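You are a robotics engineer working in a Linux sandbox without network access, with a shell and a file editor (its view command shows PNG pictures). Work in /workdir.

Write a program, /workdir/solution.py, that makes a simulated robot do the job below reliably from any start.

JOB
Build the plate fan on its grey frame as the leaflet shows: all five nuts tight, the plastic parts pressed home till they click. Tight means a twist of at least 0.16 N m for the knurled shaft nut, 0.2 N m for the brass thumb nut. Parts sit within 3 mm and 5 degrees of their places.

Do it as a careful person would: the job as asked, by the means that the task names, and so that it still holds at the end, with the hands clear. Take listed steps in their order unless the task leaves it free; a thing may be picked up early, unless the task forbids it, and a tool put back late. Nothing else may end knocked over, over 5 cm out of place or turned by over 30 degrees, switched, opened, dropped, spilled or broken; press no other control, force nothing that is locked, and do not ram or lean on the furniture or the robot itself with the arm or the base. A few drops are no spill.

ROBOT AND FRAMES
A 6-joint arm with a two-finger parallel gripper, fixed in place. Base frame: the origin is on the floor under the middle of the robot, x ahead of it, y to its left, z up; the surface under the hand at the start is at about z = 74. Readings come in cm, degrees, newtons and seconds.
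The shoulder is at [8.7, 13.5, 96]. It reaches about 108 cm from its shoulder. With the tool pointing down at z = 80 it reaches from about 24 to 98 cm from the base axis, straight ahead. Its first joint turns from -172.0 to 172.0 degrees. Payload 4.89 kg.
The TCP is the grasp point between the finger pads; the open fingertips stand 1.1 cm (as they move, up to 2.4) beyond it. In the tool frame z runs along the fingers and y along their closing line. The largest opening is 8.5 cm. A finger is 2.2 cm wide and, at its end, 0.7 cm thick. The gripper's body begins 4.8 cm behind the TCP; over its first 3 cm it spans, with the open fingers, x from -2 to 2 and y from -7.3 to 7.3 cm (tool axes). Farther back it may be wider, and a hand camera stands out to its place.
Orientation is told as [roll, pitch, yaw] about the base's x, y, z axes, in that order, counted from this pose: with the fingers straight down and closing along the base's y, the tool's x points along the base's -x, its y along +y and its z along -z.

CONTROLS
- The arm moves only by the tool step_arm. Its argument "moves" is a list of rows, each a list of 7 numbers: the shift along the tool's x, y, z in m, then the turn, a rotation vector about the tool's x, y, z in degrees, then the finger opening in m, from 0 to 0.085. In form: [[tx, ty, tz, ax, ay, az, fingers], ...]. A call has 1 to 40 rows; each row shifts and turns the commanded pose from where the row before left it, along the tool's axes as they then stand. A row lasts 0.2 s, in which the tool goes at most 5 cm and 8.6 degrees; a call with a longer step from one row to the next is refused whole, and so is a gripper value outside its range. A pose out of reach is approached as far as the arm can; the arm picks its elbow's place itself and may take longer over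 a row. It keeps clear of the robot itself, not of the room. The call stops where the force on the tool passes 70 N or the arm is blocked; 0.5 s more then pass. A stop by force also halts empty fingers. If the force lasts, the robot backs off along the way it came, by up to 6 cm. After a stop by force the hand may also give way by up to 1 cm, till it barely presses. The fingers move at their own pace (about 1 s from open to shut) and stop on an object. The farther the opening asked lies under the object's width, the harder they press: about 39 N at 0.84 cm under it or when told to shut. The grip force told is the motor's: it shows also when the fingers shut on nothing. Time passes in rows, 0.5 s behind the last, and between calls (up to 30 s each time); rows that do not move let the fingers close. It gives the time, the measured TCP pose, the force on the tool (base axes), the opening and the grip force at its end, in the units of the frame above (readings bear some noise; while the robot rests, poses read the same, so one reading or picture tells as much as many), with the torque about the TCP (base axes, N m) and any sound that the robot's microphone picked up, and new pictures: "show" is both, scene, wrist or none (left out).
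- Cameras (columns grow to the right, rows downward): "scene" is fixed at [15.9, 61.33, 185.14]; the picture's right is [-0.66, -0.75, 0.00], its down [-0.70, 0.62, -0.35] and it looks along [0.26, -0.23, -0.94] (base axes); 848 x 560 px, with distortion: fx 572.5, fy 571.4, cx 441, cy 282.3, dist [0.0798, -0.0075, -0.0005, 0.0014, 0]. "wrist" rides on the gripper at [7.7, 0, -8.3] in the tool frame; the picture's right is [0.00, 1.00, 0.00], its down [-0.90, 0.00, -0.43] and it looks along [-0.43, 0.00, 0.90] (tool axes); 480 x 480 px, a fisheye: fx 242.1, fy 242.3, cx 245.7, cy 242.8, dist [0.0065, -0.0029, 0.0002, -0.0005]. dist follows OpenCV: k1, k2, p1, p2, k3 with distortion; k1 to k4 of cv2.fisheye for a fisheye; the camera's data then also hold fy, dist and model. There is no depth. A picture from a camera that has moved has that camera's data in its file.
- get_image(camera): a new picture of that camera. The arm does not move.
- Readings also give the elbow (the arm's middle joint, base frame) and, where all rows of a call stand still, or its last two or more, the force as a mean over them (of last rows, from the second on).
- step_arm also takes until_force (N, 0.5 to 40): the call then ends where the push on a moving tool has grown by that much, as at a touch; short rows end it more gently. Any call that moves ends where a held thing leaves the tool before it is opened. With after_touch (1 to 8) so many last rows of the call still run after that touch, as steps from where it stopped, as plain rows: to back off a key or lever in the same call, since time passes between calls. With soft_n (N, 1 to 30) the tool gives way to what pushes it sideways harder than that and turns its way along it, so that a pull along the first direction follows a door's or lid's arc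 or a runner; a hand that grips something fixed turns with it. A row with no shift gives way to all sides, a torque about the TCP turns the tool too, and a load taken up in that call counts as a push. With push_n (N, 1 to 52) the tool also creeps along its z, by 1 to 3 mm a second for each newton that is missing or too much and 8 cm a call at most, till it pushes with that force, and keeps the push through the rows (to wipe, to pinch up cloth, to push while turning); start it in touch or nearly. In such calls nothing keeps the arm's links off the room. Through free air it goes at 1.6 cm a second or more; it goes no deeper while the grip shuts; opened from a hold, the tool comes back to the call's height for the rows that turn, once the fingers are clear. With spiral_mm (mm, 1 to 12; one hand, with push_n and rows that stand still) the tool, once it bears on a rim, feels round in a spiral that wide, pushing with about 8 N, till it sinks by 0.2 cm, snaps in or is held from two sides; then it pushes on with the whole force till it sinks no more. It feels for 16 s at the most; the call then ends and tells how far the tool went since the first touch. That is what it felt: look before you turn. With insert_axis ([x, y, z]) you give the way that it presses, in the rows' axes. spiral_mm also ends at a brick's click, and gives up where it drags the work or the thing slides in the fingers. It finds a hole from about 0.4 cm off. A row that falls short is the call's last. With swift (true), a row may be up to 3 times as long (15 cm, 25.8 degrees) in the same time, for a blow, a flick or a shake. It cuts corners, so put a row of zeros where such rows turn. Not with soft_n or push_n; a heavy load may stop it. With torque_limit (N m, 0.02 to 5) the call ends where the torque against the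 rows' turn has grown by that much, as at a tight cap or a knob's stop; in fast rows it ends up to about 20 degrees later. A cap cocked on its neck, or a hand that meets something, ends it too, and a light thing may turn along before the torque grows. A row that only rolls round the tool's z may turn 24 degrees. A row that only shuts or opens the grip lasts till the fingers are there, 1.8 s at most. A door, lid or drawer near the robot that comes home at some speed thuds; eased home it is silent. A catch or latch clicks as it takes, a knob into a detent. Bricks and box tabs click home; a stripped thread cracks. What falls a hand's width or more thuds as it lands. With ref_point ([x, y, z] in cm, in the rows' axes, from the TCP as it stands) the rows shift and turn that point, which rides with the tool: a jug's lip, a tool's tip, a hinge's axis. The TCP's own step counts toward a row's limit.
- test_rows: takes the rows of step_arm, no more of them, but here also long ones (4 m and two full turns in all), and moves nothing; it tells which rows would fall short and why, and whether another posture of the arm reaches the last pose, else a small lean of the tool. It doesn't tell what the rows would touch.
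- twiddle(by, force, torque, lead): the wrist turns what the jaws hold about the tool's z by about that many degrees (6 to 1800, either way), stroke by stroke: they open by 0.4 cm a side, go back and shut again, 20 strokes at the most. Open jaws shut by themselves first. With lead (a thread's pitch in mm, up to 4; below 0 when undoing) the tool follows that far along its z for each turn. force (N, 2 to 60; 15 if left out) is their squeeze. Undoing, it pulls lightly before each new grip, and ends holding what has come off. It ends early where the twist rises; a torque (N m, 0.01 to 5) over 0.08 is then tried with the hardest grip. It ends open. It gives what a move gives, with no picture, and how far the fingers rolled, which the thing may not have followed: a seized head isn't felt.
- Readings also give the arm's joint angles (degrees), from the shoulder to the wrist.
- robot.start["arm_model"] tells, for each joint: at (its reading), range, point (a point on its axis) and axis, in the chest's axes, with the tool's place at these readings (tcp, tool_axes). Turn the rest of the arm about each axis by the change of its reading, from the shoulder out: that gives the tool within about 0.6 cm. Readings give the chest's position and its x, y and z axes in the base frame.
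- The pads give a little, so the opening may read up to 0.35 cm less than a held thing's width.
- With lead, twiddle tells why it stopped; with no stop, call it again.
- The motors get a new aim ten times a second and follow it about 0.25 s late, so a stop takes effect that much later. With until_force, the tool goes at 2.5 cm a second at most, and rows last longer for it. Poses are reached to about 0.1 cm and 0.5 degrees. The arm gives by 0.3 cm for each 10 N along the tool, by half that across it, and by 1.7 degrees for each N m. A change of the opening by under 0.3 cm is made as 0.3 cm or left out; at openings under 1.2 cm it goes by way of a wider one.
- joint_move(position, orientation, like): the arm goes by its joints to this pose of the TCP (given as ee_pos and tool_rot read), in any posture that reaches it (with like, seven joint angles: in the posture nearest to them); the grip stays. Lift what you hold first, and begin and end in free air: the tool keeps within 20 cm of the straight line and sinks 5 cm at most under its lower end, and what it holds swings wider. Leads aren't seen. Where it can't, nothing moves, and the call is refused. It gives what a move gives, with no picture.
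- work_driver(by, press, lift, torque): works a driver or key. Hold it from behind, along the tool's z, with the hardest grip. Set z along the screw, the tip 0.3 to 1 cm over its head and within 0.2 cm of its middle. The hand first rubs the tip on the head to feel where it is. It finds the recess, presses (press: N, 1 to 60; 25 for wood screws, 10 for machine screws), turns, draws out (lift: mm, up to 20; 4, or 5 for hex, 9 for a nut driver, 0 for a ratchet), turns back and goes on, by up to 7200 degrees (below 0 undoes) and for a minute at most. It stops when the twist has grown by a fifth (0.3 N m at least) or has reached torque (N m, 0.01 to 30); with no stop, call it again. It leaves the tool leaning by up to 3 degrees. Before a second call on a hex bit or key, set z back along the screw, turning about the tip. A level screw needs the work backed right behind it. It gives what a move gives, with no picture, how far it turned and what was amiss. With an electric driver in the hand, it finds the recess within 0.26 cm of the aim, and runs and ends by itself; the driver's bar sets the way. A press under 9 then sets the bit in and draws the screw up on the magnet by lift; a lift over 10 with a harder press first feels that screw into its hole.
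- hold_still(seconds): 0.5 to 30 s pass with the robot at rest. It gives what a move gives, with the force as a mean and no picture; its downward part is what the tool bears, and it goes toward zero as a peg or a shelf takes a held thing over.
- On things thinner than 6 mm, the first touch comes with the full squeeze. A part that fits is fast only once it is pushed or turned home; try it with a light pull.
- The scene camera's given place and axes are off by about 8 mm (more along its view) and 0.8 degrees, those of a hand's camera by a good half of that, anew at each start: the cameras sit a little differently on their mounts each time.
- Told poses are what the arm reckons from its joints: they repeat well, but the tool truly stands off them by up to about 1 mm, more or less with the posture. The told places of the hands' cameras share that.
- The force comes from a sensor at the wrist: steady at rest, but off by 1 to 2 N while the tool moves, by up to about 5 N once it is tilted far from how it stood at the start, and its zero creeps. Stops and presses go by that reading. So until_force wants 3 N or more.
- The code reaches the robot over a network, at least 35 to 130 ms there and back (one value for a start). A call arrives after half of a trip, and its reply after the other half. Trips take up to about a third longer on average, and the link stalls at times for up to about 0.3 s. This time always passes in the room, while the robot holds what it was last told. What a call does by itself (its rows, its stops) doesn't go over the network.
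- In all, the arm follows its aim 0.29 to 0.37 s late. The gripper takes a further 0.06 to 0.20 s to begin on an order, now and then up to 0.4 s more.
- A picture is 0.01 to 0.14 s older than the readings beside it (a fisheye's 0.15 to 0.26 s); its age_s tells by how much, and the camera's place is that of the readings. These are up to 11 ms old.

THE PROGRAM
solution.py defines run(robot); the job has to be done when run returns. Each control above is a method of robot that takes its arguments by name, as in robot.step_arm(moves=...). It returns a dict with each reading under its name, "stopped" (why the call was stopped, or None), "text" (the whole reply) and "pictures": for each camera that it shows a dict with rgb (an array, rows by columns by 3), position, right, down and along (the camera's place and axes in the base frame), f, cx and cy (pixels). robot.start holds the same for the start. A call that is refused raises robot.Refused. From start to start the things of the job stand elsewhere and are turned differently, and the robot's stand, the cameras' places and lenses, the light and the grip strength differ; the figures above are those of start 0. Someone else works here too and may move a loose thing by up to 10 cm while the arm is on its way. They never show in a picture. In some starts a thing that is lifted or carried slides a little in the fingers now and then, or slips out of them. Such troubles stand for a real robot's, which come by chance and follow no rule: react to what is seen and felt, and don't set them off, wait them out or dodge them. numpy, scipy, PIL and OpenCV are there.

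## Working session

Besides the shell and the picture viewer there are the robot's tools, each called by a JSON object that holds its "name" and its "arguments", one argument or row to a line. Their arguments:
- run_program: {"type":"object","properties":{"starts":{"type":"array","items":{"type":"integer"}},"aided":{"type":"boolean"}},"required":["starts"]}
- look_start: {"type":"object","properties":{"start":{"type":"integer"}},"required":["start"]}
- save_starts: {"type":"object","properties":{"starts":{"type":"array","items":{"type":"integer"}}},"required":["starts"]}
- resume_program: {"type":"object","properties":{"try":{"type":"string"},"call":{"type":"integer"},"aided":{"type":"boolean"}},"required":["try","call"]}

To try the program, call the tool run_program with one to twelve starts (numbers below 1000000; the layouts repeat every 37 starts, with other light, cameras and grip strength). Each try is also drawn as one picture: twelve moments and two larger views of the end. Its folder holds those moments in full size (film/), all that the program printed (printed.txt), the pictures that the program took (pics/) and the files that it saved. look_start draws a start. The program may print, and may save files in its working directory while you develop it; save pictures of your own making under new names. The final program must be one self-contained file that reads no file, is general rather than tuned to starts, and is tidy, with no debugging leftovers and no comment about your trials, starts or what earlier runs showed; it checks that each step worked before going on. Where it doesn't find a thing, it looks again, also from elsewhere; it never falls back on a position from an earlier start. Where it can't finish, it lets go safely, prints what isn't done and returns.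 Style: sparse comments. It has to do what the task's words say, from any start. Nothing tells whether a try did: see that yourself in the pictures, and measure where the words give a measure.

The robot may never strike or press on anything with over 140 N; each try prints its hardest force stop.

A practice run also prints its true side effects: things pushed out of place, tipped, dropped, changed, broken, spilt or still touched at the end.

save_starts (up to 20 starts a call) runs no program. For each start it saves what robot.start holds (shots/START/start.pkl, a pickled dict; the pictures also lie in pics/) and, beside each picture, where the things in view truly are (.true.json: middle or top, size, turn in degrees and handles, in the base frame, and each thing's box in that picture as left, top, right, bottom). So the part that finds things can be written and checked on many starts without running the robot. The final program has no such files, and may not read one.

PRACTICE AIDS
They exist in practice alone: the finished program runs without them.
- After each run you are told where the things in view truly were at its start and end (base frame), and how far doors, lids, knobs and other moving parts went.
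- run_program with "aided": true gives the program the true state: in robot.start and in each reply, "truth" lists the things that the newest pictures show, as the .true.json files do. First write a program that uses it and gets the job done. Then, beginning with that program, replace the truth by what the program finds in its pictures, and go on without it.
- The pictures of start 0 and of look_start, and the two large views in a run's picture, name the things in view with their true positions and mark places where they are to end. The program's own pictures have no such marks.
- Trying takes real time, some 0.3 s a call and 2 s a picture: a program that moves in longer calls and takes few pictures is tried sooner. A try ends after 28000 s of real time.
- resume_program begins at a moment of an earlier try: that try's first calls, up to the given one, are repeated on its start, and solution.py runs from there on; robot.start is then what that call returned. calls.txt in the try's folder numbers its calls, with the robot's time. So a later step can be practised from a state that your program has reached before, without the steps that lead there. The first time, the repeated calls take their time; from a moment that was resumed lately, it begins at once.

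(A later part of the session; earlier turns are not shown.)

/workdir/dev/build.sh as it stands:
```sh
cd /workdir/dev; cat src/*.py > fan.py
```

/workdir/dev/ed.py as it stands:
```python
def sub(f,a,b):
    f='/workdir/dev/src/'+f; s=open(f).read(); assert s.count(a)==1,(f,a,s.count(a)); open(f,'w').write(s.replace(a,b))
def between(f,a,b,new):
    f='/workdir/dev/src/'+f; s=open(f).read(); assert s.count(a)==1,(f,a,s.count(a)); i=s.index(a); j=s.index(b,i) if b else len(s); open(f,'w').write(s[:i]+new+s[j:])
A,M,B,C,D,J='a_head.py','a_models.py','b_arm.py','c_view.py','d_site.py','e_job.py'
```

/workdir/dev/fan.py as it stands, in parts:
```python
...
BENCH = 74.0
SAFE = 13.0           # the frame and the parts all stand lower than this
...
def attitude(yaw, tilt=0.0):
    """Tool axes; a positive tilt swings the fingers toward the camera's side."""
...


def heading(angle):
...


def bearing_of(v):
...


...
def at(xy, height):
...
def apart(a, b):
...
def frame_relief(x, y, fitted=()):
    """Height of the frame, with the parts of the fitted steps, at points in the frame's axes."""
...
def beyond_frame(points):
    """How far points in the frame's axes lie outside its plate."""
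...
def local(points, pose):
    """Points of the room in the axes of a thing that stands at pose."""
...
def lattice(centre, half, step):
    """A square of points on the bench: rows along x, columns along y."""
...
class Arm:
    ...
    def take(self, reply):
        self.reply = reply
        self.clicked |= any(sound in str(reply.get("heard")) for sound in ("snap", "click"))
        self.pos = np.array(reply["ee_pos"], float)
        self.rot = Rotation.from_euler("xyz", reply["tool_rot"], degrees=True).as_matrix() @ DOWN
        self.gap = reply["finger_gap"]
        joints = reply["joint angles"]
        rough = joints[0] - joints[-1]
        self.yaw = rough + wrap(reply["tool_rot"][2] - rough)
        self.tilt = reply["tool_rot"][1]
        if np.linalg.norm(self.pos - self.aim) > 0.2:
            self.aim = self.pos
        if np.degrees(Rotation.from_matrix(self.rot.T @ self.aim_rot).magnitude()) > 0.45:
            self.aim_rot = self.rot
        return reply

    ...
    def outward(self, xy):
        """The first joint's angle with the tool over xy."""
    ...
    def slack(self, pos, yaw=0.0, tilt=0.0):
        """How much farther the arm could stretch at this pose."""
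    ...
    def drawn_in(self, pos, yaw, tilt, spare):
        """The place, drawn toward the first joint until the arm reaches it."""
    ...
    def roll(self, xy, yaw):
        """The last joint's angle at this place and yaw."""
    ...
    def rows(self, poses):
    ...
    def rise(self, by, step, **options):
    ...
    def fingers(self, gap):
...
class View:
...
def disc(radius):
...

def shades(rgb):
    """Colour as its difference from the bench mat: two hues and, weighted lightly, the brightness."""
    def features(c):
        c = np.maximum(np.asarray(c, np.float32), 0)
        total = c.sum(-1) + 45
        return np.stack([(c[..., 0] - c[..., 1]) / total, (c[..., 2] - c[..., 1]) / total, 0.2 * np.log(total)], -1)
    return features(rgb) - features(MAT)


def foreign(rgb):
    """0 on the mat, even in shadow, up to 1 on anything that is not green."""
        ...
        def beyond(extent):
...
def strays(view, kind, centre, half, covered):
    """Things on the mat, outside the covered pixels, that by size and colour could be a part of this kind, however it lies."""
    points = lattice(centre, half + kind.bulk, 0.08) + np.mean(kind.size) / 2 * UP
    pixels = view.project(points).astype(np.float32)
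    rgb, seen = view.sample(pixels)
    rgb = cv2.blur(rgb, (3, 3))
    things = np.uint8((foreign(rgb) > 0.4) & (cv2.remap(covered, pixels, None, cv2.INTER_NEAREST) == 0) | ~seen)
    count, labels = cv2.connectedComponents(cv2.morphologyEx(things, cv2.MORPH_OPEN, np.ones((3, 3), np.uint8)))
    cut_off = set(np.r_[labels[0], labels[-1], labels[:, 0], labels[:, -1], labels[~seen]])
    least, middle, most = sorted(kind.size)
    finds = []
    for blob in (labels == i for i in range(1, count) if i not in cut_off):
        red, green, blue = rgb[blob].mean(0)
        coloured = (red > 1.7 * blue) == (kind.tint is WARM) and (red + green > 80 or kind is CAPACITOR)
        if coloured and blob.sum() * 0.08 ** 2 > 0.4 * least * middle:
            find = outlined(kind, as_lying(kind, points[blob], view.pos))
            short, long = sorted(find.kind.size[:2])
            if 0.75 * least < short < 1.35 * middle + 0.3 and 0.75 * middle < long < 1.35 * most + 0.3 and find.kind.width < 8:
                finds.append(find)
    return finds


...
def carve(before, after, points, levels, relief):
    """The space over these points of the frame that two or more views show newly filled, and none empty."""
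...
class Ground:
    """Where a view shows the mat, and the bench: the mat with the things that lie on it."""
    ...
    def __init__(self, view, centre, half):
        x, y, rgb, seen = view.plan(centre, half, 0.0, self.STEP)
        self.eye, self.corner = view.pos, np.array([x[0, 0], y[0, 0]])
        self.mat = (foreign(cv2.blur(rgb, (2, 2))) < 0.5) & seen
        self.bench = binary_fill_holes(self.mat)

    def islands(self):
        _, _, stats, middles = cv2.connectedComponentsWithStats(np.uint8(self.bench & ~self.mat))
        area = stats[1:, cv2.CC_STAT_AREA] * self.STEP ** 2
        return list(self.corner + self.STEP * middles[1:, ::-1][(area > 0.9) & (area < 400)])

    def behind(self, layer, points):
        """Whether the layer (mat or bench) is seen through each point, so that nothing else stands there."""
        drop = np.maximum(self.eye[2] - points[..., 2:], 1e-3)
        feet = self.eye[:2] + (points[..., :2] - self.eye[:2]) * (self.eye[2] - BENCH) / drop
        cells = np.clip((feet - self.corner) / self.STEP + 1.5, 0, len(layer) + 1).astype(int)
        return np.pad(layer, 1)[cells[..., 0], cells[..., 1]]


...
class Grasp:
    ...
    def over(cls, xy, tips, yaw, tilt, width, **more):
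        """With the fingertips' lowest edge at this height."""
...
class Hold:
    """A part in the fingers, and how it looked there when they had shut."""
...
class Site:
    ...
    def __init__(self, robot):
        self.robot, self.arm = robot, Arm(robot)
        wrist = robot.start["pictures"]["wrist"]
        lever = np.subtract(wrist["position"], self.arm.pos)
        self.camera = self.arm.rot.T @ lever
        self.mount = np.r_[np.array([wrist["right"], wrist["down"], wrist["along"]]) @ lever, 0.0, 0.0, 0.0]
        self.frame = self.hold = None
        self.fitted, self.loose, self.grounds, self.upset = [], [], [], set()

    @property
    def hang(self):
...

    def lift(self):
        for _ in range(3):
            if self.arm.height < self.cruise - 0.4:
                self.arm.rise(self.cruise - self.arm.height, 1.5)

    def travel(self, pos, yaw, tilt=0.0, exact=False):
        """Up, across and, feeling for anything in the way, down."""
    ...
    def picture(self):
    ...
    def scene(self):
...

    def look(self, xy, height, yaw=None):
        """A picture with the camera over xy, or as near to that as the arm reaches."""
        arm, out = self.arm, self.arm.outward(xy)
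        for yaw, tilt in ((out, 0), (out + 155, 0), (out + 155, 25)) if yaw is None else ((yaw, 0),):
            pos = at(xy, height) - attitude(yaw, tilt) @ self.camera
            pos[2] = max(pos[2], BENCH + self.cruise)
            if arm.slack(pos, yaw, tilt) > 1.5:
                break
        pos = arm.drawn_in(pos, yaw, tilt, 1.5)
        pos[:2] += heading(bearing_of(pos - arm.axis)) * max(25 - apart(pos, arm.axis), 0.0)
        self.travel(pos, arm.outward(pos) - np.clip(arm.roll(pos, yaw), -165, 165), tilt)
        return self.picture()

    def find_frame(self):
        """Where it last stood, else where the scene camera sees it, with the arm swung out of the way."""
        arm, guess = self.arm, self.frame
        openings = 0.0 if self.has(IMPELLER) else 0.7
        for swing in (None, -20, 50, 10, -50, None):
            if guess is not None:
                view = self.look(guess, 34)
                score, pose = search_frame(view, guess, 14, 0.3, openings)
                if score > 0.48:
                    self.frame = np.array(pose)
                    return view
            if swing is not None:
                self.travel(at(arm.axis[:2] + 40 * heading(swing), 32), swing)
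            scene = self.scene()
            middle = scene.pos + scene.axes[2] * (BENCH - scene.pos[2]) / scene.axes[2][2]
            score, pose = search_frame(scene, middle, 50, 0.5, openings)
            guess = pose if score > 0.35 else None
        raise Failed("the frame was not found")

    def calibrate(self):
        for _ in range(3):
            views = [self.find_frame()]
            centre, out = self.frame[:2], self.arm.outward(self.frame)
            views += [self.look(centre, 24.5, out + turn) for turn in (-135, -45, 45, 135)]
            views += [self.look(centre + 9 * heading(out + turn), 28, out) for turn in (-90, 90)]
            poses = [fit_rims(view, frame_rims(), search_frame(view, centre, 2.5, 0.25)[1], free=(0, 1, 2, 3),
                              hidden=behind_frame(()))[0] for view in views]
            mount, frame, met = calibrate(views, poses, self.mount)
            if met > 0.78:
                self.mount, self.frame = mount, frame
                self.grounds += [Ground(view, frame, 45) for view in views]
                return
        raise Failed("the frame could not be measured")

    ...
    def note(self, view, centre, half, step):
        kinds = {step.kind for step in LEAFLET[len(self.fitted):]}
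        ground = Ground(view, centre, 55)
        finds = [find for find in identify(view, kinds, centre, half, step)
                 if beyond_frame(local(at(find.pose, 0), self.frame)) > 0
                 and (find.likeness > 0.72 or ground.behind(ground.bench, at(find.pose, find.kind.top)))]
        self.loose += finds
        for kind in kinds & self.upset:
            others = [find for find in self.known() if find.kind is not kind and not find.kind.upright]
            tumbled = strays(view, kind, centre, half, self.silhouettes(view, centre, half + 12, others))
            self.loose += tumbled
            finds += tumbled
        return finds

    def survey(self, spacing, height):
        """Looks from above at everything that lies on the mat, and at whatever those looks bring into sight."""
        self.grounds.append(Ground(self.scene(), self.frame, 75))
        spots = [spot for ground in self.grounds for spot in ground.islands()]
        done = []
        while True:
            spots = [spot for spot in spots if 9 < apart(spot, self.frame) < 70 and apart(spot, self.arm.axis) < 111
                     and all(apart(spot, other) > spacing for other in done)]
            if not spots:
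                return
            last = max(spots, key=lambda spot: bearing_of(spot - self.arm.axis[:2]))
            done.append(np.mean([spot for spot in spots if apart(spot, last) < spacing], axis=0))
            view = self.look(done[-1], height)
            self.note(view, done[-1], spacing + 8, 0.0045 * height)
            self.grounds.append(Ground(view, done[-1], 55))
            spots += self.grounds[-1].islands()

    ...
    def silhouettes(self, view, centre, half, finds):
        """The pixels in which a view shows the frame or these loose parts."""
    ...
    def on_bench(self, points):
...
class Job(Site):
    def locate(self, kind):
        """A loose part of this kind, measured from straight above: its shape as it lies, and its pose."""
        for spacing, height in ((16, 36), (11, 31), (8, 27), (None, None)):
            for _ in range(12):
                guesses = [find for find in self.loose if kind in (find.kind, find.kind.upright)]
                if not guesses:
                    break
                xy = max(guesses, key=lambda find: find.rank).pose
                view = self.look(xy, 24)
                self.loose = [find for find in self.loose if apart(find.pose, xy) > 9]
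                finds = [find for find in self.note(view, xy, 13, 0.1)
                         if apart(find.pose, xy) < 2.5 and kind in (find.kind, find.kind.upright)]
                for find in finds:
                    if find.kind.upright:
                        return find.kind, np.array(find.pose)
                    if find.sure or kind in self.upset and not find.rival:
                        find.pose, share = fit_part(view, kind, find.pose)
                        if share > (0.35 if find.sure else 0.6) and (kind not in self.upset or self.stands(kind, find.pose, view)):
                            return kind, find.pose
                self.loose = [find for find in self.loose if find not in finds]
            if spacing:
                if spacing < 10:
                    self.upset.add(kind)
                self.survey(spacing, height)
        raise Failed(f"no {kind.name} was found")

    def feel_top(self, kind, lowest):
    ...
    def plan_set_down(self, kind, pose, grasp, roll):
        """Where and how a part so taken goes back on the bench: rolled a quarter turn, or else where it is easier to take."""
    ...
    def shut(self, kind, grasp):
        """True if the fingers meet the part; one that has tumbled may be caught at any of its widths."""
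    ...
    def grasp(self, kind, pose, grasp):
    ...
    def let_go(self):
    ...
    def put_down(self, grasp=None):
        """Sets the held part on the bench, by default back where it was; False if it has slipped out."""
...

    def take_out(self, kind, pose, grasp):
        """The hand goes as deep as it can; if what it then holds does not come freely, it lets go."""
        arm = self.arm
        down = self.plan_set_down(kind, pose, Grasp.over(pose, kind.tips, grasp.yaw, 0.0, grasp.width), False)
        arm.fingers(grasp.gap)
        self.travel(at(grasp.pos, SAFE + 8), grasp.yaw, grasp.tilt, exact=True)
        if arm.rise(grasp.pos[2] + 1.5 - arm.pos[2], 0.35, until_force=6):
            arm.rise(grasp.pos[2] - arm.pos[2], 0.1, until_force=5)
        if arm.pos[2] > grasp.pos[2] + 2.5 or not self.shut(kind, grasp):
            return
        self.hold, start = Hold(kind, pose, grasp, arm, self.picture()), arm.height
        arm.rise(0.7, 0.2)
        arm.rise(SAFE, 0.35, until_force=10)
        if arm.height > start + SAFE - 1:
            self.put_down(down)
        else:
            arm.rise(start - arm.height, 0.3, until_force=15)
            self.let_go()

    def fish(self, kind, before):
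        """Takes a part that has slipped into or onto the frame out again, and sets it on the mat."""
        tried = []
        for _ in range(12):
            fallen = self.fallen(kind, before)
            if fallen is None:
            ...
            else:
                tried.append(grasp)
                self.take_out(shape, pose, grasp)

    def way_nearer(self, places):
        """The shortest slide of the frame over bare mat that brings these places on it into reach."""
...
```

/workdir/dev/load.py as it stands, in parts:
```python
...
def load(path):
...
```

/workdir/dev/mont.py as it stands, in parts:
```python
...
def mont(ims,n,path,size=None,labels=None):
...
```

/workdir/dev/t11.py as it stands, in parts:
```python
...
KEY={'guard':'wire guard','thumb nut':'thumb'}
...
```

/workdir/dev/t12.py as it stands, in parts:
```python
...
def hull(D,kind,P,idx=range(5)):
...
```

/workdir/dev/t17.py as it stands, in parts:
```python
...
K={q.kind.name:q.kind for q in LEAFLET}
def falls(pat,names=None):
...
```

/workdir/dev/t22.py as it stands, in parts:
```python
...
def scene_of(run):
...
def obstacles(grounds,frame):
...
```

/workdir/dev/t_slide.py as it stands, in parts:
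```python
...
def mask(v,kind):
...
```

View /workdir/a.png

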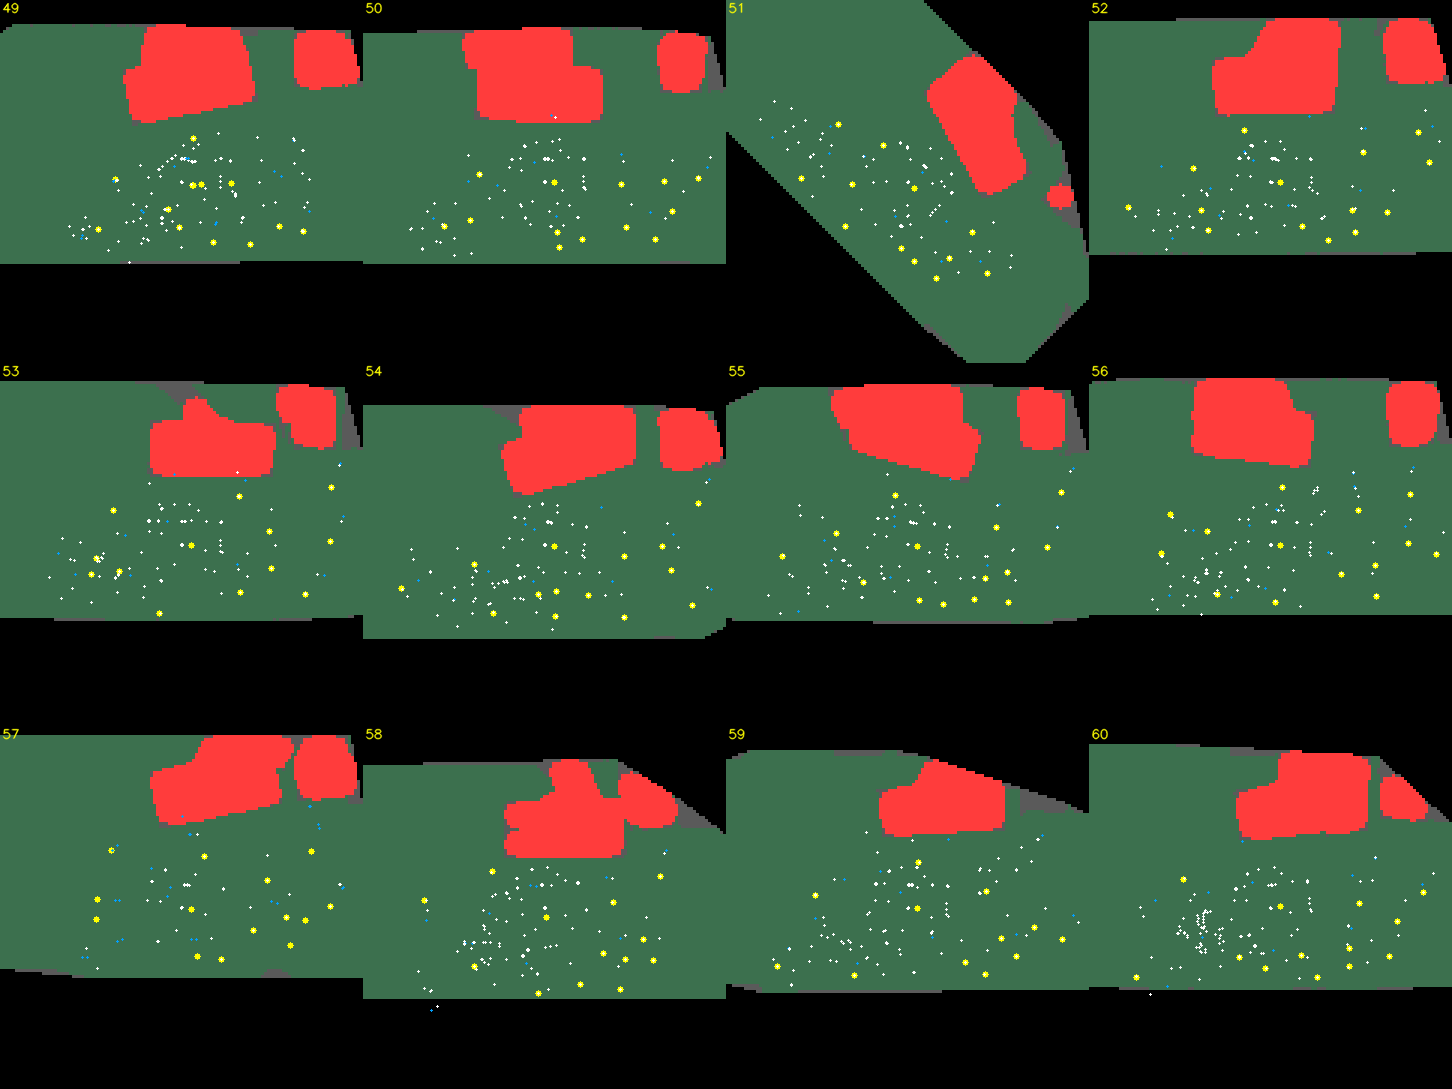

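```bash
cd /workdir/dev; cat > e5.py <<'E'
from ed import *
sub(C,'''def shades(rgb):''','''def hull(mask, margin=0):
    """The convex hull of a mask, less a margin."""
    filled = np.zeros(mask.shape, np.uint8)
    if mask.any():
        cv2.fillConvexPoly(filled, cv2.convexHull(cv2.findNonZero(np.uint8(mask))), 1)
    return cv2.erode(filled, disc(margin)) > 0


def shades(rgb):''')
sub(C,'''    things = np.uint8((foreign(rgb) > 0.4) & (cv2.remap(covered, pixels, None, cv2.INTER_NEAREST) == 0) | ~seen)
''','''    mat = (foreign(rgb) <= 0.4) & seen
    things = np.uint8(~mat & hull(mat, 2) & (cv2.remap(covered, pixels, None, cv2.INTER_NEAREST) == 0) | ~seen)
''')
between(C,'''        self.eye, self.corner = view.pos''','''    def behind(self, layer''','''        self.eye, self.corner, self.seen = view.pos, np.array([x[0, 0], y[0, 0]]), seen
        self.mat = (foreign(cv2.blur(rgb, (2, 2))) < 0.5) & seen
        self.bench = binary_fill_holes(self.mat)

    def islands(self):
        """Where things lie on the mat, or over its edge."""
        on_edge = cv2.morphologyEx(np.uint8(hull(self.mat, 3) & ~self.bench), cv2.MORPH_OPEN, disc(1))
        _, labels, stats, middles = cv2.connectedComponentsWithStats(on_edge | self.bench & ~self.mat)
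        area = stats[:, cv2.CC_STAT_AREA] * self.STEP ** 2
        area[np.r_[0, labels[~self.seen]]] = 0
        return list(self.corner + self.STEP * middles[:, ::-1][(area > 0.9) & (area < 400)])

''')
between(D,'''    def look(self, xy''','''    def find_frame''','''    def look(self, xy, height, yaw=None):
        """A picture with the camera over xy, or as near to that as the arm reaches and the furniture allows."""
        arm, out = self.arm, self.arm.outward(xy)

        def clear():
            return min(map(self.clearance, (pos, pos + attitude(yaw, tilt) @ self.camera))) > 4

        for yaw, tilt in ((out, 0), (out + 155, 0), (out + 155, 25)) if yaw is None else ((yaw, 0),):
            pos = at(xy, height) - attitude(yaw, tilt) @ self.camera
            pos[2] = max(pos[2], BENCH + self.cruise)
            if arm.slack(pos, yaw, tilt) > 1.5 and clear():
                break
        pos = arm.drawn_in(pos, yaw, tilt, 1.5)
        while not clear() and apart(pos, arm.axis) > 40:
            pos[:2] -= heading(bearing_of(pos - arm.axis))
        pos[:2] += heading(bearing_of(pos - arm.axis)) * max(25 - apart(pos, arm.axis), 0.0)
        self.travel(pos, arm.outward(pos) - np.clip(arm.roll(pos, yaw), -165, 165), tilt)
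        return self.picture()

''')
sub(D,'''        self.fitted, self.loose, self.grounds, self.upset = [], [], [], set()
''','''        self.fitted, self.loose, self.grounds, self.upset = [], [], [], set()
        self.furniture = np.empty((0, 3))
''')
sub(D,'''    def lift(self):''','''    def clearance(self, xy):
        return np.linalg.norm(self.furniture[:, :2] - xy[:2], axis=1).min(initial=np.inf)

    def map_ground(self, *grounds):
        """Furniture, such as the leaflet and the bins, is what hides a wide patch of the bench from every view."""
        self.grounds += grounds
        points = lattice(self.frame, 60, 1.0)
        bench = self.on_bench(points)
        self.furniture = points[cv2.morphologyEx(np.uint8(hull(bench) & ~bench), cv2.MORPH_OPEN, disc(4)) > 0]

    def lift(self):''')
sub(D,'''                self.grounds += [Ground(view, frame, 45) for view in views]
''','''                self.map_ground(*(Ground(view, frame, 45) for view in views))
''')
sub(D,'''        self.grounds.append(Ground(self.scene(), self.frame, 75))
''','''        self.map_ground(Ground(self.scene(), self.frame, 75))
''')
sub(D,'''            self.grounds.append(Ground(view, done[-1], 55))
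''','''            self.map_ground(Ground(view, done[-1], 55))
''')
E
cp -r src src_v5b; python3 e5.py; sh build.sh; cat > t23.py <<'E'
from t22 import *
from t19 import arm_of
def old_islands(g):
    _, _, stats, middles = cv2.connectedComponentsWithStats(np.uint8(g.bench & ~g.mat)); area = stats[1:, cv2.CC_STAT_AREA] * g.STEP ** 2
    return list(g.corner + g.STEP * middles[1:, ::-1][(area > 0.9) & (area < 400)])
ims=[];lab=[]
for n in range(49,61):
    run=f'028_start{n}'; vs=[V(f) for f in P(run) if any(t in f for t in('find_frame','calibrate','survey'))][:14]; fr=V(P(run,'frame_views')[0]).d['frame']
    gs=[Ground(v,fr if 'surv' not in v.d['tag'] else v.pos,45 if 'surv' not in v.d['tag'] else 55) for v in vs]+[Ground(scene_of(run),fr,75)]
    pts,b,h,o=obstacles(gs[:7],fr); im=np.zeros((*b.shape,3),'u1'); im[b>0]=(60,112,78); im[(h>0)&(b==0)]=(90,90,90); im[o]=(255,60,60)
    im=cv2.resize(im,None,fx=3,fy=3,interpolation=0); c=lambda p:tuple(int(x) for x in ((np.array(p[:2])-pts[0,0,:2])*3+1)[::-1])
    T={q['name']:q['centre'] for v in vs for q in v.d['truth'] or []}
    for g in gs:
        old=old_islands(g); new=g.islands()
        for p in old: cv2.circle(im,c(p),2,(255,255,255) if any(apart(p,q)<.5 for q in new) else (0,0,0),-1)
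        for p in new:
            if not any(apart(p,q)<.5 for q in old): cv2.circle(im,c(p),3,(0,200,255),-1)
    for p in T.values(): cv2.circle(im,c(p),5,(255,255,0),1)
    ims.append(im[::-1,::-1]); lab.append(str(n))
mont(ims,4,'/workdir/a.png',363,lab)
E
time python3 t23.py
```

```text
real	0m13.530s
user	0m13.669s
sys	0m0.585s
```

View /workdir/a.png

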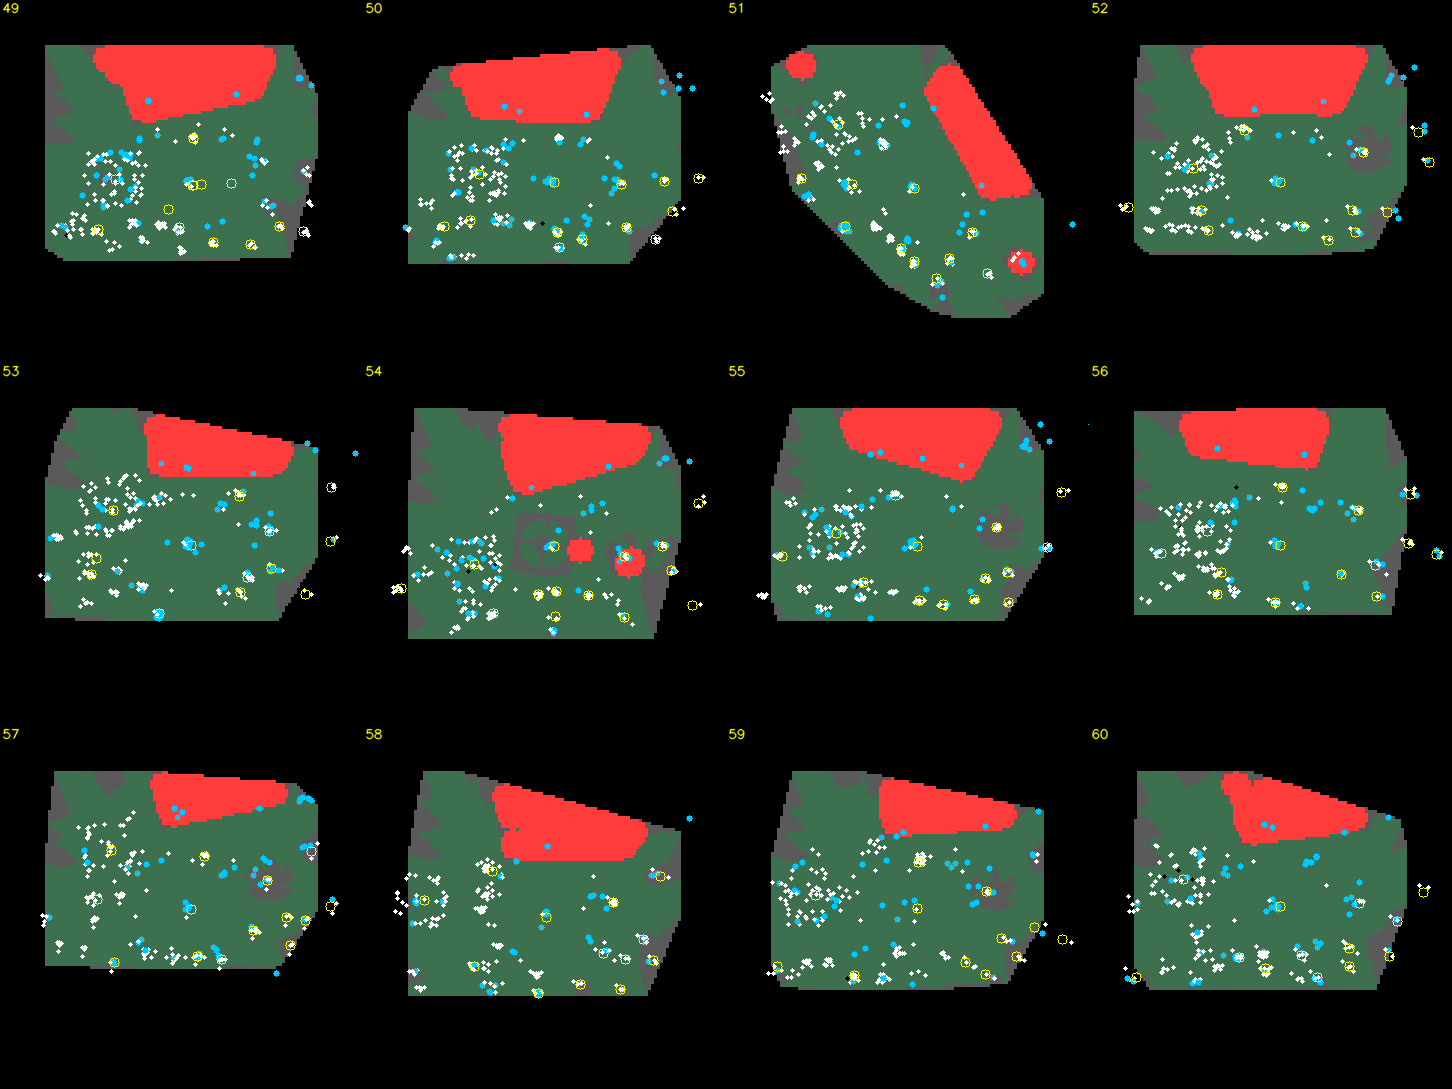

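```bash
cd /workdir/dev; cat > e6.py <<'E'
from ed import *
between(C,'''        self.eye, self.corner, self.seen = view.pos''','''    def behind(self, layer''','''        self.eye, self.corner = view.pos, np.array([x[0, 0], y[0, 0]])
        self.mat = (foreign(cv2.blur(rgb, (2, 2))) < 0.5) & seen
        self.bench = binary_fill_holes(self.mat)

    def islands(self):
        _, _, stats, middles = cv2.connectedComponentsWithStats(np.uint8(self.bench & ~self.mat))
        area = stats[1:, cv2.CC_STAT_AREA] * self.STEP ** 2
        return list(self.corner + self.STEP * middles[1:, ::-1][(area > 0.9) & (area < 400)])

''')
sub(D,'''        self.furniture = points[cv2.morphologyEx(np.uint8(hull(bench) & ~bench), cv2.MORPH_OPEN, disc(4)) > 0]
''','''        patches = label(cv2.morphologyEx(np.uint8(hull(bench) & ~bench), cv2.MORPH_OPEN, disc(4)))[0]
        self.furniture = points[(patches > 0) & (np.bincount(patches.ravel())[patches] > 270)]
''')
sub(D,'''            self.note(view, done[-1], spacing + 8, 0.0045 * height)
            self.map_ground(Ground(view, done[-1], 55))
''','''            self.map_ground(Ground(view, done[-1], 55))
            self.note(view, done[-1], spacing + 8, 0.0045 * height)
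''')
sub(D,'''                 if beyond_frame(local(at(find.pose, 0), self.frame)) > 0
''','''                 if beyond_frame(local(at(find.pose, 0), self.frame)) > 0 and self.clearance(find.pose) > 1.5
''')
sub(D,'''            tumbled = strays(view, kind, centre, half, self.silhouettes(view, centre, half + 12, others))
''','''            covered = self.silhouettes(view, centre, half + 12, others)
            tumbled = [find for find in strays(view, kind, centre, half, covered) if self.clearance(find.pose) > 1.5]
''')
# fishing
between(J,'''    def take_out(self''','''    def fish(self''','''    def take_out(self, kind, pose, grasp):
        """The hand goes as deep as it can; if what it then holds is heavy or does not come freely, it lets go."""
        arm = self.arm
        down = self.plan_set_down(kind, pose, Grasp.over(pose, kind.tips, grasp.yaw, 0.0, grasp.width), False)
        arm.fingers(grasp.gap)
        self.travel(at(grasp.pos, SAFE + 8), grasp.yaw, grasp.tilt, exact=True)
        empty = arm.load
        if arm.rise(grasp.pos[2] + 1.5 - arm.pos[2], 0.35, until_force=6):
            arm.rise(grasp.pos[2] - arm.pos[2], 0.1, until_force=5)
        if arm.pos[2] > grasp.pos[2] + 2.5 or not self.shut(kind, grasp):
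            return False
        self.hold, start = Hold(kind, pose, grasp, arm, self.picture()), arm.height
        arm.rise(0.7, 0.2)
        for height in (start + 2.5, start + SAFE):
            arm.rise(height - arm.height, 0.35, until_force=10)
            if arm.height < height - 1 or arm.load > empty + 7:
                arm.rise(start - arm.height, 0.3, until_force=25)
                self.let_go()
                return False
        return self.put_down(down)

''')
sub(J,'''                tried.append(grasp)
                self.take_out(shape, pose, grasp)
''','''                tried.append(grasp)
                if self.take_out(shape, pose, grasp):
                    return
''')
sub(J,'''                self.upset.add(kind)
            elif down is None:''','''                self.upset.add(kind)
                if beyond_frame(local(at(pose, 0), self.frame)) < 0:
                    return False
            elif down is None:''')
sub(B,'''        self.gap = reply["finger_gap"]
''','''        self.gap, self.load = reply["finger_gap"], -reply["contact_force"][2]
''')
E
python3 e6.py; sh build.sh; grep -h "step" ../runs/028_start49/log.txt | awk 'NR>60 && NR<75' | cut -c1-170; grep -n "take_out" ../runs/029_start92/events.txt | cut -c1-150
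```

```text
99 step 4  p[65.86, 52.01, 6.54] r[0.0, 0.2, 0.3] F[0.2, 0.0, -1.8] M[0.05, 0.01, 0.01] g5.19/38.1 | joints allow a turn about the tool's z of: [140.0, -200.0]
100 step 4  p[65.86, 52.11, 6.54] r[0.0, 0.2, 0.3] F[0.3, 0.1, -1.7] M[-0.03, 0.03, 0.0] g5.19/37.4 | joints allow a turn about the tool's z of: [140.0, -200.0]
101 step 22 {'until_force': 4} p[65.87, 52.1, 3.66] r[0.1, 0.2, 0.3] F[0.5, -0.6, 0.3] M[0.12, 0.09, 0.01] g5.19/37.5 | joints allow a turn about the tool's z of: [140.0,
102 step 3 {'push_n': 5} p[65.87, 52.1, 3.65] r[0.2, 0.2, 0.3] F[-0.0, -0.9, 2.6] M[0.09, 0.12, 0.04] g5.19/37.4 | joints allow a turn about the tool's z of: [140.0, -200
103 step 1  p[65.87, 52.09, 3.65] r[0.3, 0.2, 0.3] F[0.5, -0.1, 0.2] M[0.01, 0.1, 0.02] g6.24/0.1 | joints allow a turn about the tool's z of: [140.0, -200.0]
104 step 9  p[65.85, 52.09, 15.75] r[0.3, 0.2, 0.3] F[0.5, -0.4, -0.1] M[0.04, 0.05, 0.0] g6.24/0.0 | joints allow a turn about the tool's z of: [140.0, -200.0]
105 step 6  p[73.7, 51.98, 16.01] r[0.3, 0.2, 0.3] F[0.6, 0.3, -0.1] M[-0.04, 0.06, 0.0] g6.24/0.1 | joints allow a turn about the tool's z of: [140.0, -200.0]
107 step 5  p[73.7, 51.04, 21.5] r[0.2, 0.2, 0.3] F[0.5, -0.3, 0.0] M[0.07, 0.07, 0.02] g6.24/0.0 | joints allow a turn about the tool's z of: [140.0, -200.0]
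109 step 7  p[73.78, 39.03, 21.53] r[0.0, -0.1, 0.3] F[0.5, 0.1, -0.1] M[-0.02, 0.06, 0.04] g6.24/0.0 | joints allow a turn about the tool's z of: [150.0, -190.0]
111 step 17  p[73.8, 55.48, 21.46] r[0.0, 0.1, 90.0] F[0.4, -0.2, 0.0] M[0.01, 0.01, 0.0] g6.24/0.2 | joints allow a turn about the tool's z of: [230.0, -110.0]
113 step 17  p[70.05, 59.67, 21.47] r[0.1, 0.0, 0.4] F[0.3, 0.2, -0.2] M[-0.02, 0.05, 0.02] g6.24/0.0 | joints allow a turn about the tool's z of: [140.0, -200.0]
115 step 17  p[53.9, 58.73, 21.43] r[0.1, -0.3, 90.4] F[0.5, -0.3, -0.2] M[0.05, 0.07, 0.02] g6.24/0.1 | joints allow a turn about the tool's z of: [220.0, -120.0]
117 step 10  p[52.44, 70.62, 16.01] r[0.1, 0.0, 47.9] F[0.2, -0.1, 0.2] M[0.01, 0.02, -0.01] g6.24/0.1 | joints allow a turn about the tool's z of: [170.0, -170.0]
120 step 1  p[52.44, 70.62, 16.02] r[0.1, 0.0, 47.9] F[0.2, -0.2, 0.1] M[0.05, 0.04, 0.01] g4.83/0.1 | joints allow a turn about the tool's z of: [170.0, -170.0]
76:213 take_out spacer~(1.60 1.80)1.57 (51.76 31.09 83.38) G((51.85 31.26 2.67) 220 -10 2.10) -> None 
87:240 take_out spacer~(0.85 1.27)2.00 (55.37 33.05 38.32) G((55.50 33.09 6.72) 90 0 1.29) -> None 
98:268 take_out spacer~(1.07 2.33)1.81 (54.56 35.02 109.89) G((53.69 35.81 5.54) 320 -10 2.32) -> None 
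112:308 take_out spacer~(2.55 2.69)1.13 (55.91 34.08 37.63) G((55.89 33.94 5.94) 50 0 3.00) -> None 
124:343 take_out spacer~(2.83 2.83)1.13 (56.02 34.24 37.65) G((55.95 34.62 6.07) 100 10 3.27) -> None 
```

```bash
cd /workdir/dev; cat > t24.py <<'E'
from t17 import *
import sys
out=[]
for D in falls(sys.argv[1],[k for k in K if k not in('guard','impeller')]):
    kind=D['kind']; fitted=list(LEAFLET[:D['stage']]); fr=D['fr']
    tr={tuple(local(np.array(q['centre']),fr).round(1))+(q['tilt'],) for q in D['qs']}
    tr=[t for t in tr if beyond_frame(np.array(t))<4 and not any(s.kind is kind and apart(s.place,t)<0.3 for s in fitted)]
    loose=set()
    for d in D['before']:
        for q in d['truth'] or []:
            for n,k in K.items():
                if KEY.get(n,n) in q['name'] and k is not kind and beyond_frame(local(np.array(q['centre']),fr))>0 and '(' not in q['name']: loose.add((n,(*q['centre'][:2],0)))
    points, levels = lattice((3.0, 0.0), 22, 0.2) - BENCH * UP, np.arange(0.3, 12.5, 0.2)
    relief = frame_relief(points[..., 0], points[..., 1], [step for step in fitted if step.kind is not GUARD])
    space=carve(D['b'],D['a'],points,levels,relief)
    out.append(dict(id=D['id'],name=D['name'],stage=D['stage'],tr=tr,loose=loose,fr=fr,moved=apart(D['b'][0][1],fr),space=np.packbits(space),shape=space.shape))
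pickle.dump(out,open(f'/tmp/carved{sys.argv[1][:3]}.pkl','wb')); print(len(out))
E
(time python3 t24.py '029*' &  time python3 t24.py '024*'; wait) 2>&1 | grep -v "^$\|user\|sys"
```

```text
143
real	5m27.158s
174
real	6m41.115s
```

```bash
cd /workdir/dev; cat > t25.py <<'E'
from t17 import *
points, levels = lattice((3.0, 0.0), 22, 0.2) - BENCH * UP, np.arange(0.3, 12.5, 0.2); beyond=beyond_frame(points)
R=pickle.load(open('/tmp/carved029.pkl','rb'))+pickle.load(open('/tmp/carved024.pkl','rb'))
good={}
for D in R:
    kind=K[D['name']]; space=np.unpackbits(D['space'])[:np.prod(D['shape'])].reshape(D['shape'])>0
    if not space.any(): continue
    pieces,n=label(space); depth=0.2*distance_transform_edt(np.pad(space,((0,1),(0,0),(0,0))))[:-1]
    vol=np.bincount(pieces.ravel())*0.008; rows=[]
    for i in range(1,n+1):
        if vol[i]<0.4*np.prod(kind.size): continue
        d=depth*(pieces==i); dn=(d*(beyond<2.5)).max()
        if dn==0 or d.max()<0.3*min(kind.size): continue
        k,a,b=np.argwhere(d>0.8*d.max()).mean(0).round().astype(int); p=points[a,b]
        ok=any(apart(p,t)<1.5 for t in D['tr']); rows.append((round(dn,2),ok,round(vol[i]/np.prod(kind.size),1),round(d.max()/min(kind.size),2),p[:2].round(1).tolist(),round(levels[k],1),round(beyond[a,b],1)))
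        if ok: good.setdefault(kind.name,[]).append((rows[-1][2],rows[-1][3]))
    rows.sort(reverse=True)
    if rows and not rows[0][1]: print(D['id'],kind.name,round(D['moved'],1),[tuple(map(float,t)) for t in D['tr']][:1],str(rows).replace('np.float64',''))
for k,v in good.items(): v=np.array(v); print(k,len(v),np.percentile(v[:,0],[0,50,90,100]).round(1),np.percentile(v[:,1],[0,50,90,100]).round(2))
E
time python3 t25.py | cut -c1-260
```

```text
86_202 bearing 1.0 [] [((0.28), False, (105.0), (4.44), [-11.4, 21.6], (1.1), (11.6)), ((0.2), False, (0.5), (0.84), [3.4, 13.6], (0.9), (3.6))]
86_309 bearing 1.6 [] [((0.49), False, (115.6), (4.65), [-13.6, 21.6], (0.9), (11.6)), ((0.35), False, (0.5), (0.84), [2.4, 13.4], (0.9), (3.4))]
86_531 spacer 2.0 [(3.6, 3.9, 0.9, 90.0)] [((0.98), False, (371.3), (4.6), [-11.0, 21.0], (0.7), (11.0)), ((0.8), True, (1.2), (0.71), [3.4, 4.0], (1.1), (-6.0)), ((0.2), False, (3.2), (0.53), [-15.0, -9.2], (2.9), (5.0))]
87_216 bearing 1.5 [] [((0.4), False, (0.8), (0.74), [-12.8, -12.4], (2.7), (2.8))]
87_368 spacer 3.2 [] [((0.45), False, (596.8), (4.89), [-0.2, 21.6], (1.5), (11.6)), ((0.4), False, (1.2), (0.35), [-1.0, 0.0], (4.9), (-9.0)), ((0.35), False, (0.6), (0.31), [-11.2, -7.2], (3.5), (1.2)), ((0.35), False, (0.5), (0.31), [-12.0, 6.8], (3.3), (2.
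87_448 spacer 3.2 [] [((0.49), False, (1.0), (0.43), [-10.6, -7.6], (3.7), (0.6)), ((0.4), False, (596.1), (4.91), [5.2, 21.4], (1.7), (11.4)), ((0.4), False, (0.5), (0.35), [-10.0, 0.2], (2.3), (0.0)), ((0.35), False, (0.5), (0.31), [-11.6, 7.0], (3.5), (1.6)
87_555 spacer 2.7 [] [((0.35), False, (1.9), (0.53), [-13.2, -9.0], (3.5), (3.2))]
87_851 bearing 2.5 [] [((0.2), False, (10.6), (0.61), [20.2, 18.0], (6.3), (10.2)), ((0.2), False, (0.7), (0.58), [-11.0, -13.2], (2.7), (3.2))]
87_1086 shaft nut 1.4 [] [((0.6), False, (0.6), (0.4), [-12.2, -8.2], (3.5), (2.2))]
88_171 bearing 1.1 [] [((0.2), False, (128.2), (5.12), [16.6, 20.6], (1.7), (10.6))]
88_254 bearing 1.1 [] [((0.2), False, (138.7), (5.13), [16.4, 20.4], (1.5), (10.4))]
88_410 spacer 1.5 [] [((0.6), False, (423.8), (5.07), [15.0, 19.8], (1.1), (9.8))]
88_891 bearing 1.6 [(3.1, 3.9, 1.6, 90.0)] [((1.28), False, (247.7), (5.0), [16.0, 16.6], (1.3), (6.6)), ((0.72), True, (0.9), (0.74), [3.2, 3.8], (2.3), (-6.2)), ((0.2), False, (1.6), (0.89), [-14.4, 0.0], (1.9), (4.4))]
88_1259 bearing 2.0 [] [((1.23), False, (221.8), (5.42), [17.2, 19.6], (1.1), (9.6)), ((0.82), False, (1.2), (0.84), [-12.4, 0.2], (2.3), (2.4))]
88_1456 shaft nut 2.2 [(-6.1, 1.1, 1.1, 36.0)] [((0.85), False, (1.3), (0.57), [-11.2, 1.4], (1.3), (1.2)), ((0.82), True, (1.0), (0.55), [-6.6, 1.4], (0.9), (-3.4)), ((0.4), False, (178.6), (4.05), [18.2, 20.0], (0.9), (10.0))]
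88_1480 shaft nut 5.4 [(-4.1, 2.5, 0.8, 0.0)] [((1.0), False, (1.7), (0.67), [-12.4, 3.6], (1.9), (2.4)), ((0.82), True, (1.7), (0.55), [-4.2, 2.6], (1.5), (-5.8)), ((0.57), False, (0.5), (0.5), [-7.2, -12.8], (3.1), (2.8))]
88_1541 shaft nut 6.2 [] [((1.0), False, (1.9), (0.67), [-12.4, 4.6], (1.9), (2.4)), ((0.8), False, (0.6), (0.53), [-7.0, -11.8], (3.3), (1.8)), ((0.2), False, (107.2), (3.67), [23.8, 21.4], (1.1), (13.8))]
88_1577 shaft nut 6.2 [] [((0.75), False, (0.6), (0.5), [-7.0, -11.8], (2.9), (1.8)), ((0.2), False, (108.5), (3.6), [23.4, 21.4], (1.3), (13.4))]
88_1655 shaft nut 6.2 [] [((0.75), False, (0.6), (0.5), [-7.0, -11.8], (2.9), (1.8)), ((0.2), False, (108.8), (3.65), [24.0, 21.4], (1.1), (14.0))]
88_1813 shaft nut 5.1 [] [((0.2), False, (0.5), (0.5), [-7.2, -13.2], (3.1), (3.2))]
89_110 stator 0.0 [] [((0.6), False, (1.4), (0.98), [22.0, -1.8], (1.1), (5.8))]
89_683 rotor 0.2 [] [((0.2), False, (0.8), (0.38), [-13.6, -15.0], (3.7), (5.0))]
89_719 rotor 0.2 [] [((0.45), False, (0.8), (0.38), [-15.0, -14.8], (3.5), (5.0))]
90_970 rotor 0.1 [] [((0.2), False, (0.9), (0.4), [-9.4, -17.4], (2.3), (7.4))]
90_1276 shaft nut 3.3 [] [((0.72), False, (0.7), (0.48), [-5.4, 11.2], (2.9), (1.2)), ((0.63), False, (0.5), (0.42), [-11.8, 3.4], (3.5), (1.8)), ((0.6), False, (113.2), (2.48), [6.0, 21.8], (2.3), (11.8))]
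90_1387 shaft nut 2.7 [] [((0.66), False, (0.5), (0.44), [-5.4, 12.0], (3.1), (2.0)), ((0.66), False, (0.4), (0.44), [-11.8, 4.4], (3.5), (1.8)), ((0.4), False, (95.2), (2.29), [15.2, 21.8], (3.3), (11.8))]
92_223 spacer 2.6 [] [((0.45), False, (0.9), (0.4), [1.2, 0.2], (4.7), (-8.8))]
92_251 spacer 2.3 [] [((0.45), False, (1.7), (0.4), [-0.2, -1.4], (4.3), (-8.6))]
92_279 spacer 2.9 [] [((0.6), False, (3.2), (0.53), [0.0, 0.2], (4.9), (-9.8))]
92_320 spacer 2.9 [] [((0.6), False, (4.6), (0.53), [-0.4, 0.0], (4.9), (-9.6)), ((0.2), False, (3.7), (1.25), [-0.2, -14.0], (0.7), (4.0))]
92_353 spacer 2.9 [] [((0.2), False, (3.5), (1.25), [-0.2, -13.8], (0.7), (3.8))]
93_465 shaft nut 2.8 [] [((0.66), False, (0.4), (0.44), [-10.6, -6.0], (3.5), (0.6))]
96_1101 thumb nut 0.0 [] [((1.33), False, (2.4), (0.88), [3.4, -0.8], (10.7), (-6.6))]
97_1121 thumb nut 0.1 [] [((0.57), False, (1.2), (0.78), [-7.4, -13.4], (0.7), (3.4))]
188_557 shaft nut 0.0 [] [((1.04), False, (1.1), (0.69), [2.4, -5.4], (1.1), (-4.6))]
188_583 shaft nut 0.0 [] [((1.02), False, (1.1), (0.68), [2.4, -5.4], (0.9), (-4.6))]
188_609 shaft nut 0.0 [] [((1.02), False, (1.1), (0.68), [2.4, -5.4], (1.1), (-4.6))]
191_1293 cover 0.0 [] [((1.82), False, (2.3), (0.85), [22.4, -4.6], (1.7), (6.2))]
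191_1321 cover 0.0 [] [((1.66), False, (2.2), (0.85), [22.8, -4.8], (1.9), (6.6))]
191_1349 cover 0.0 [] [((1.57), False, (2.2), (0.85), [22.8, -4.8], (1.7), (6.6))]
191_1378 cover 0.0 [] [((1.57), False, (2.2), (0.85), [23.0, -4.8], (1.9), (6.8))]
191_1409 cover 0.0 [] [((1.57), False, (2.2), (0.85), [22.8, -4.8], (1.9), (6.6))]
191_1439 cover 0.0 [] [((1.57), False, (2.2), (0.85), [22.8, -4.8], (1.7), (6.6))]
191_1473 cover 0.0 [] [((1.57), False, (2.2), (0.85), [23.0, -4.8], (1.7), (6.8))]
191_1502 cover 0.1 [] [((1.71), False, (2.2), (0.85), [22.8, -4.8], (1.7), (6.6))]
195_1132 thumb nut 0.2 [] [((0.82), False, (0.9), (0.55), [6.4, 11.4], (1.1), (1.4))]
196_1075 thumb nut 0.0 [] [((1.02), False, (1.3), (0.68), [-0.2, -3.2], (11.1), (-6.8))]
196_1169 thumb nut 0.0 [] [((0.75), False, (1.2), (0.5), [11.2, 7.0], (0.9), (1.2))]
196_1380 thumb nut 0.0 [] [((1.02), False, (1.3), (0.68), [-12.2, -8.8], (0.9), (2.2))]
bearing 54 [  0.9   2.    2.6 122.9] [0.74 1.48 1.58 2.47]
spacer 23 [1.2 1.4 1.6 1.9] [0.71 0.73 0.87 0.95]
shaft nut 42 [0.8 1.2 1.5 1.7] [0.5  0.68 0.86 0.92]
stator 7 [1.3 1.6 1.7 1.7] [0.42 0.96 1.04 1.05]
rotor 15 [0.8 1.  1.4 1.4] [0.3  0.41 0.52 0.52]
cover 6 [1.8 1.9 2.  2.1] [0.54 0.55 0.64 0.64]
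sleeve 16 [1.1 1.2 1.5 1.6] [0.35 0.4  0.52 0.53]
nose cap 6 [1.8 1.8 1.9 1.9] [1.1  1.1  1.16 1.2 ]
capacitor 3 [1.4 2.3 2.5 2.6] [0.61 0.7  0.75 0.76]
terminal block 2 [2.3 3.  3.6 3.8] [0.75 0.78 0.81 0.82]
real	3m23.808s
user	3m4.130s
sys	0m19.743s
```

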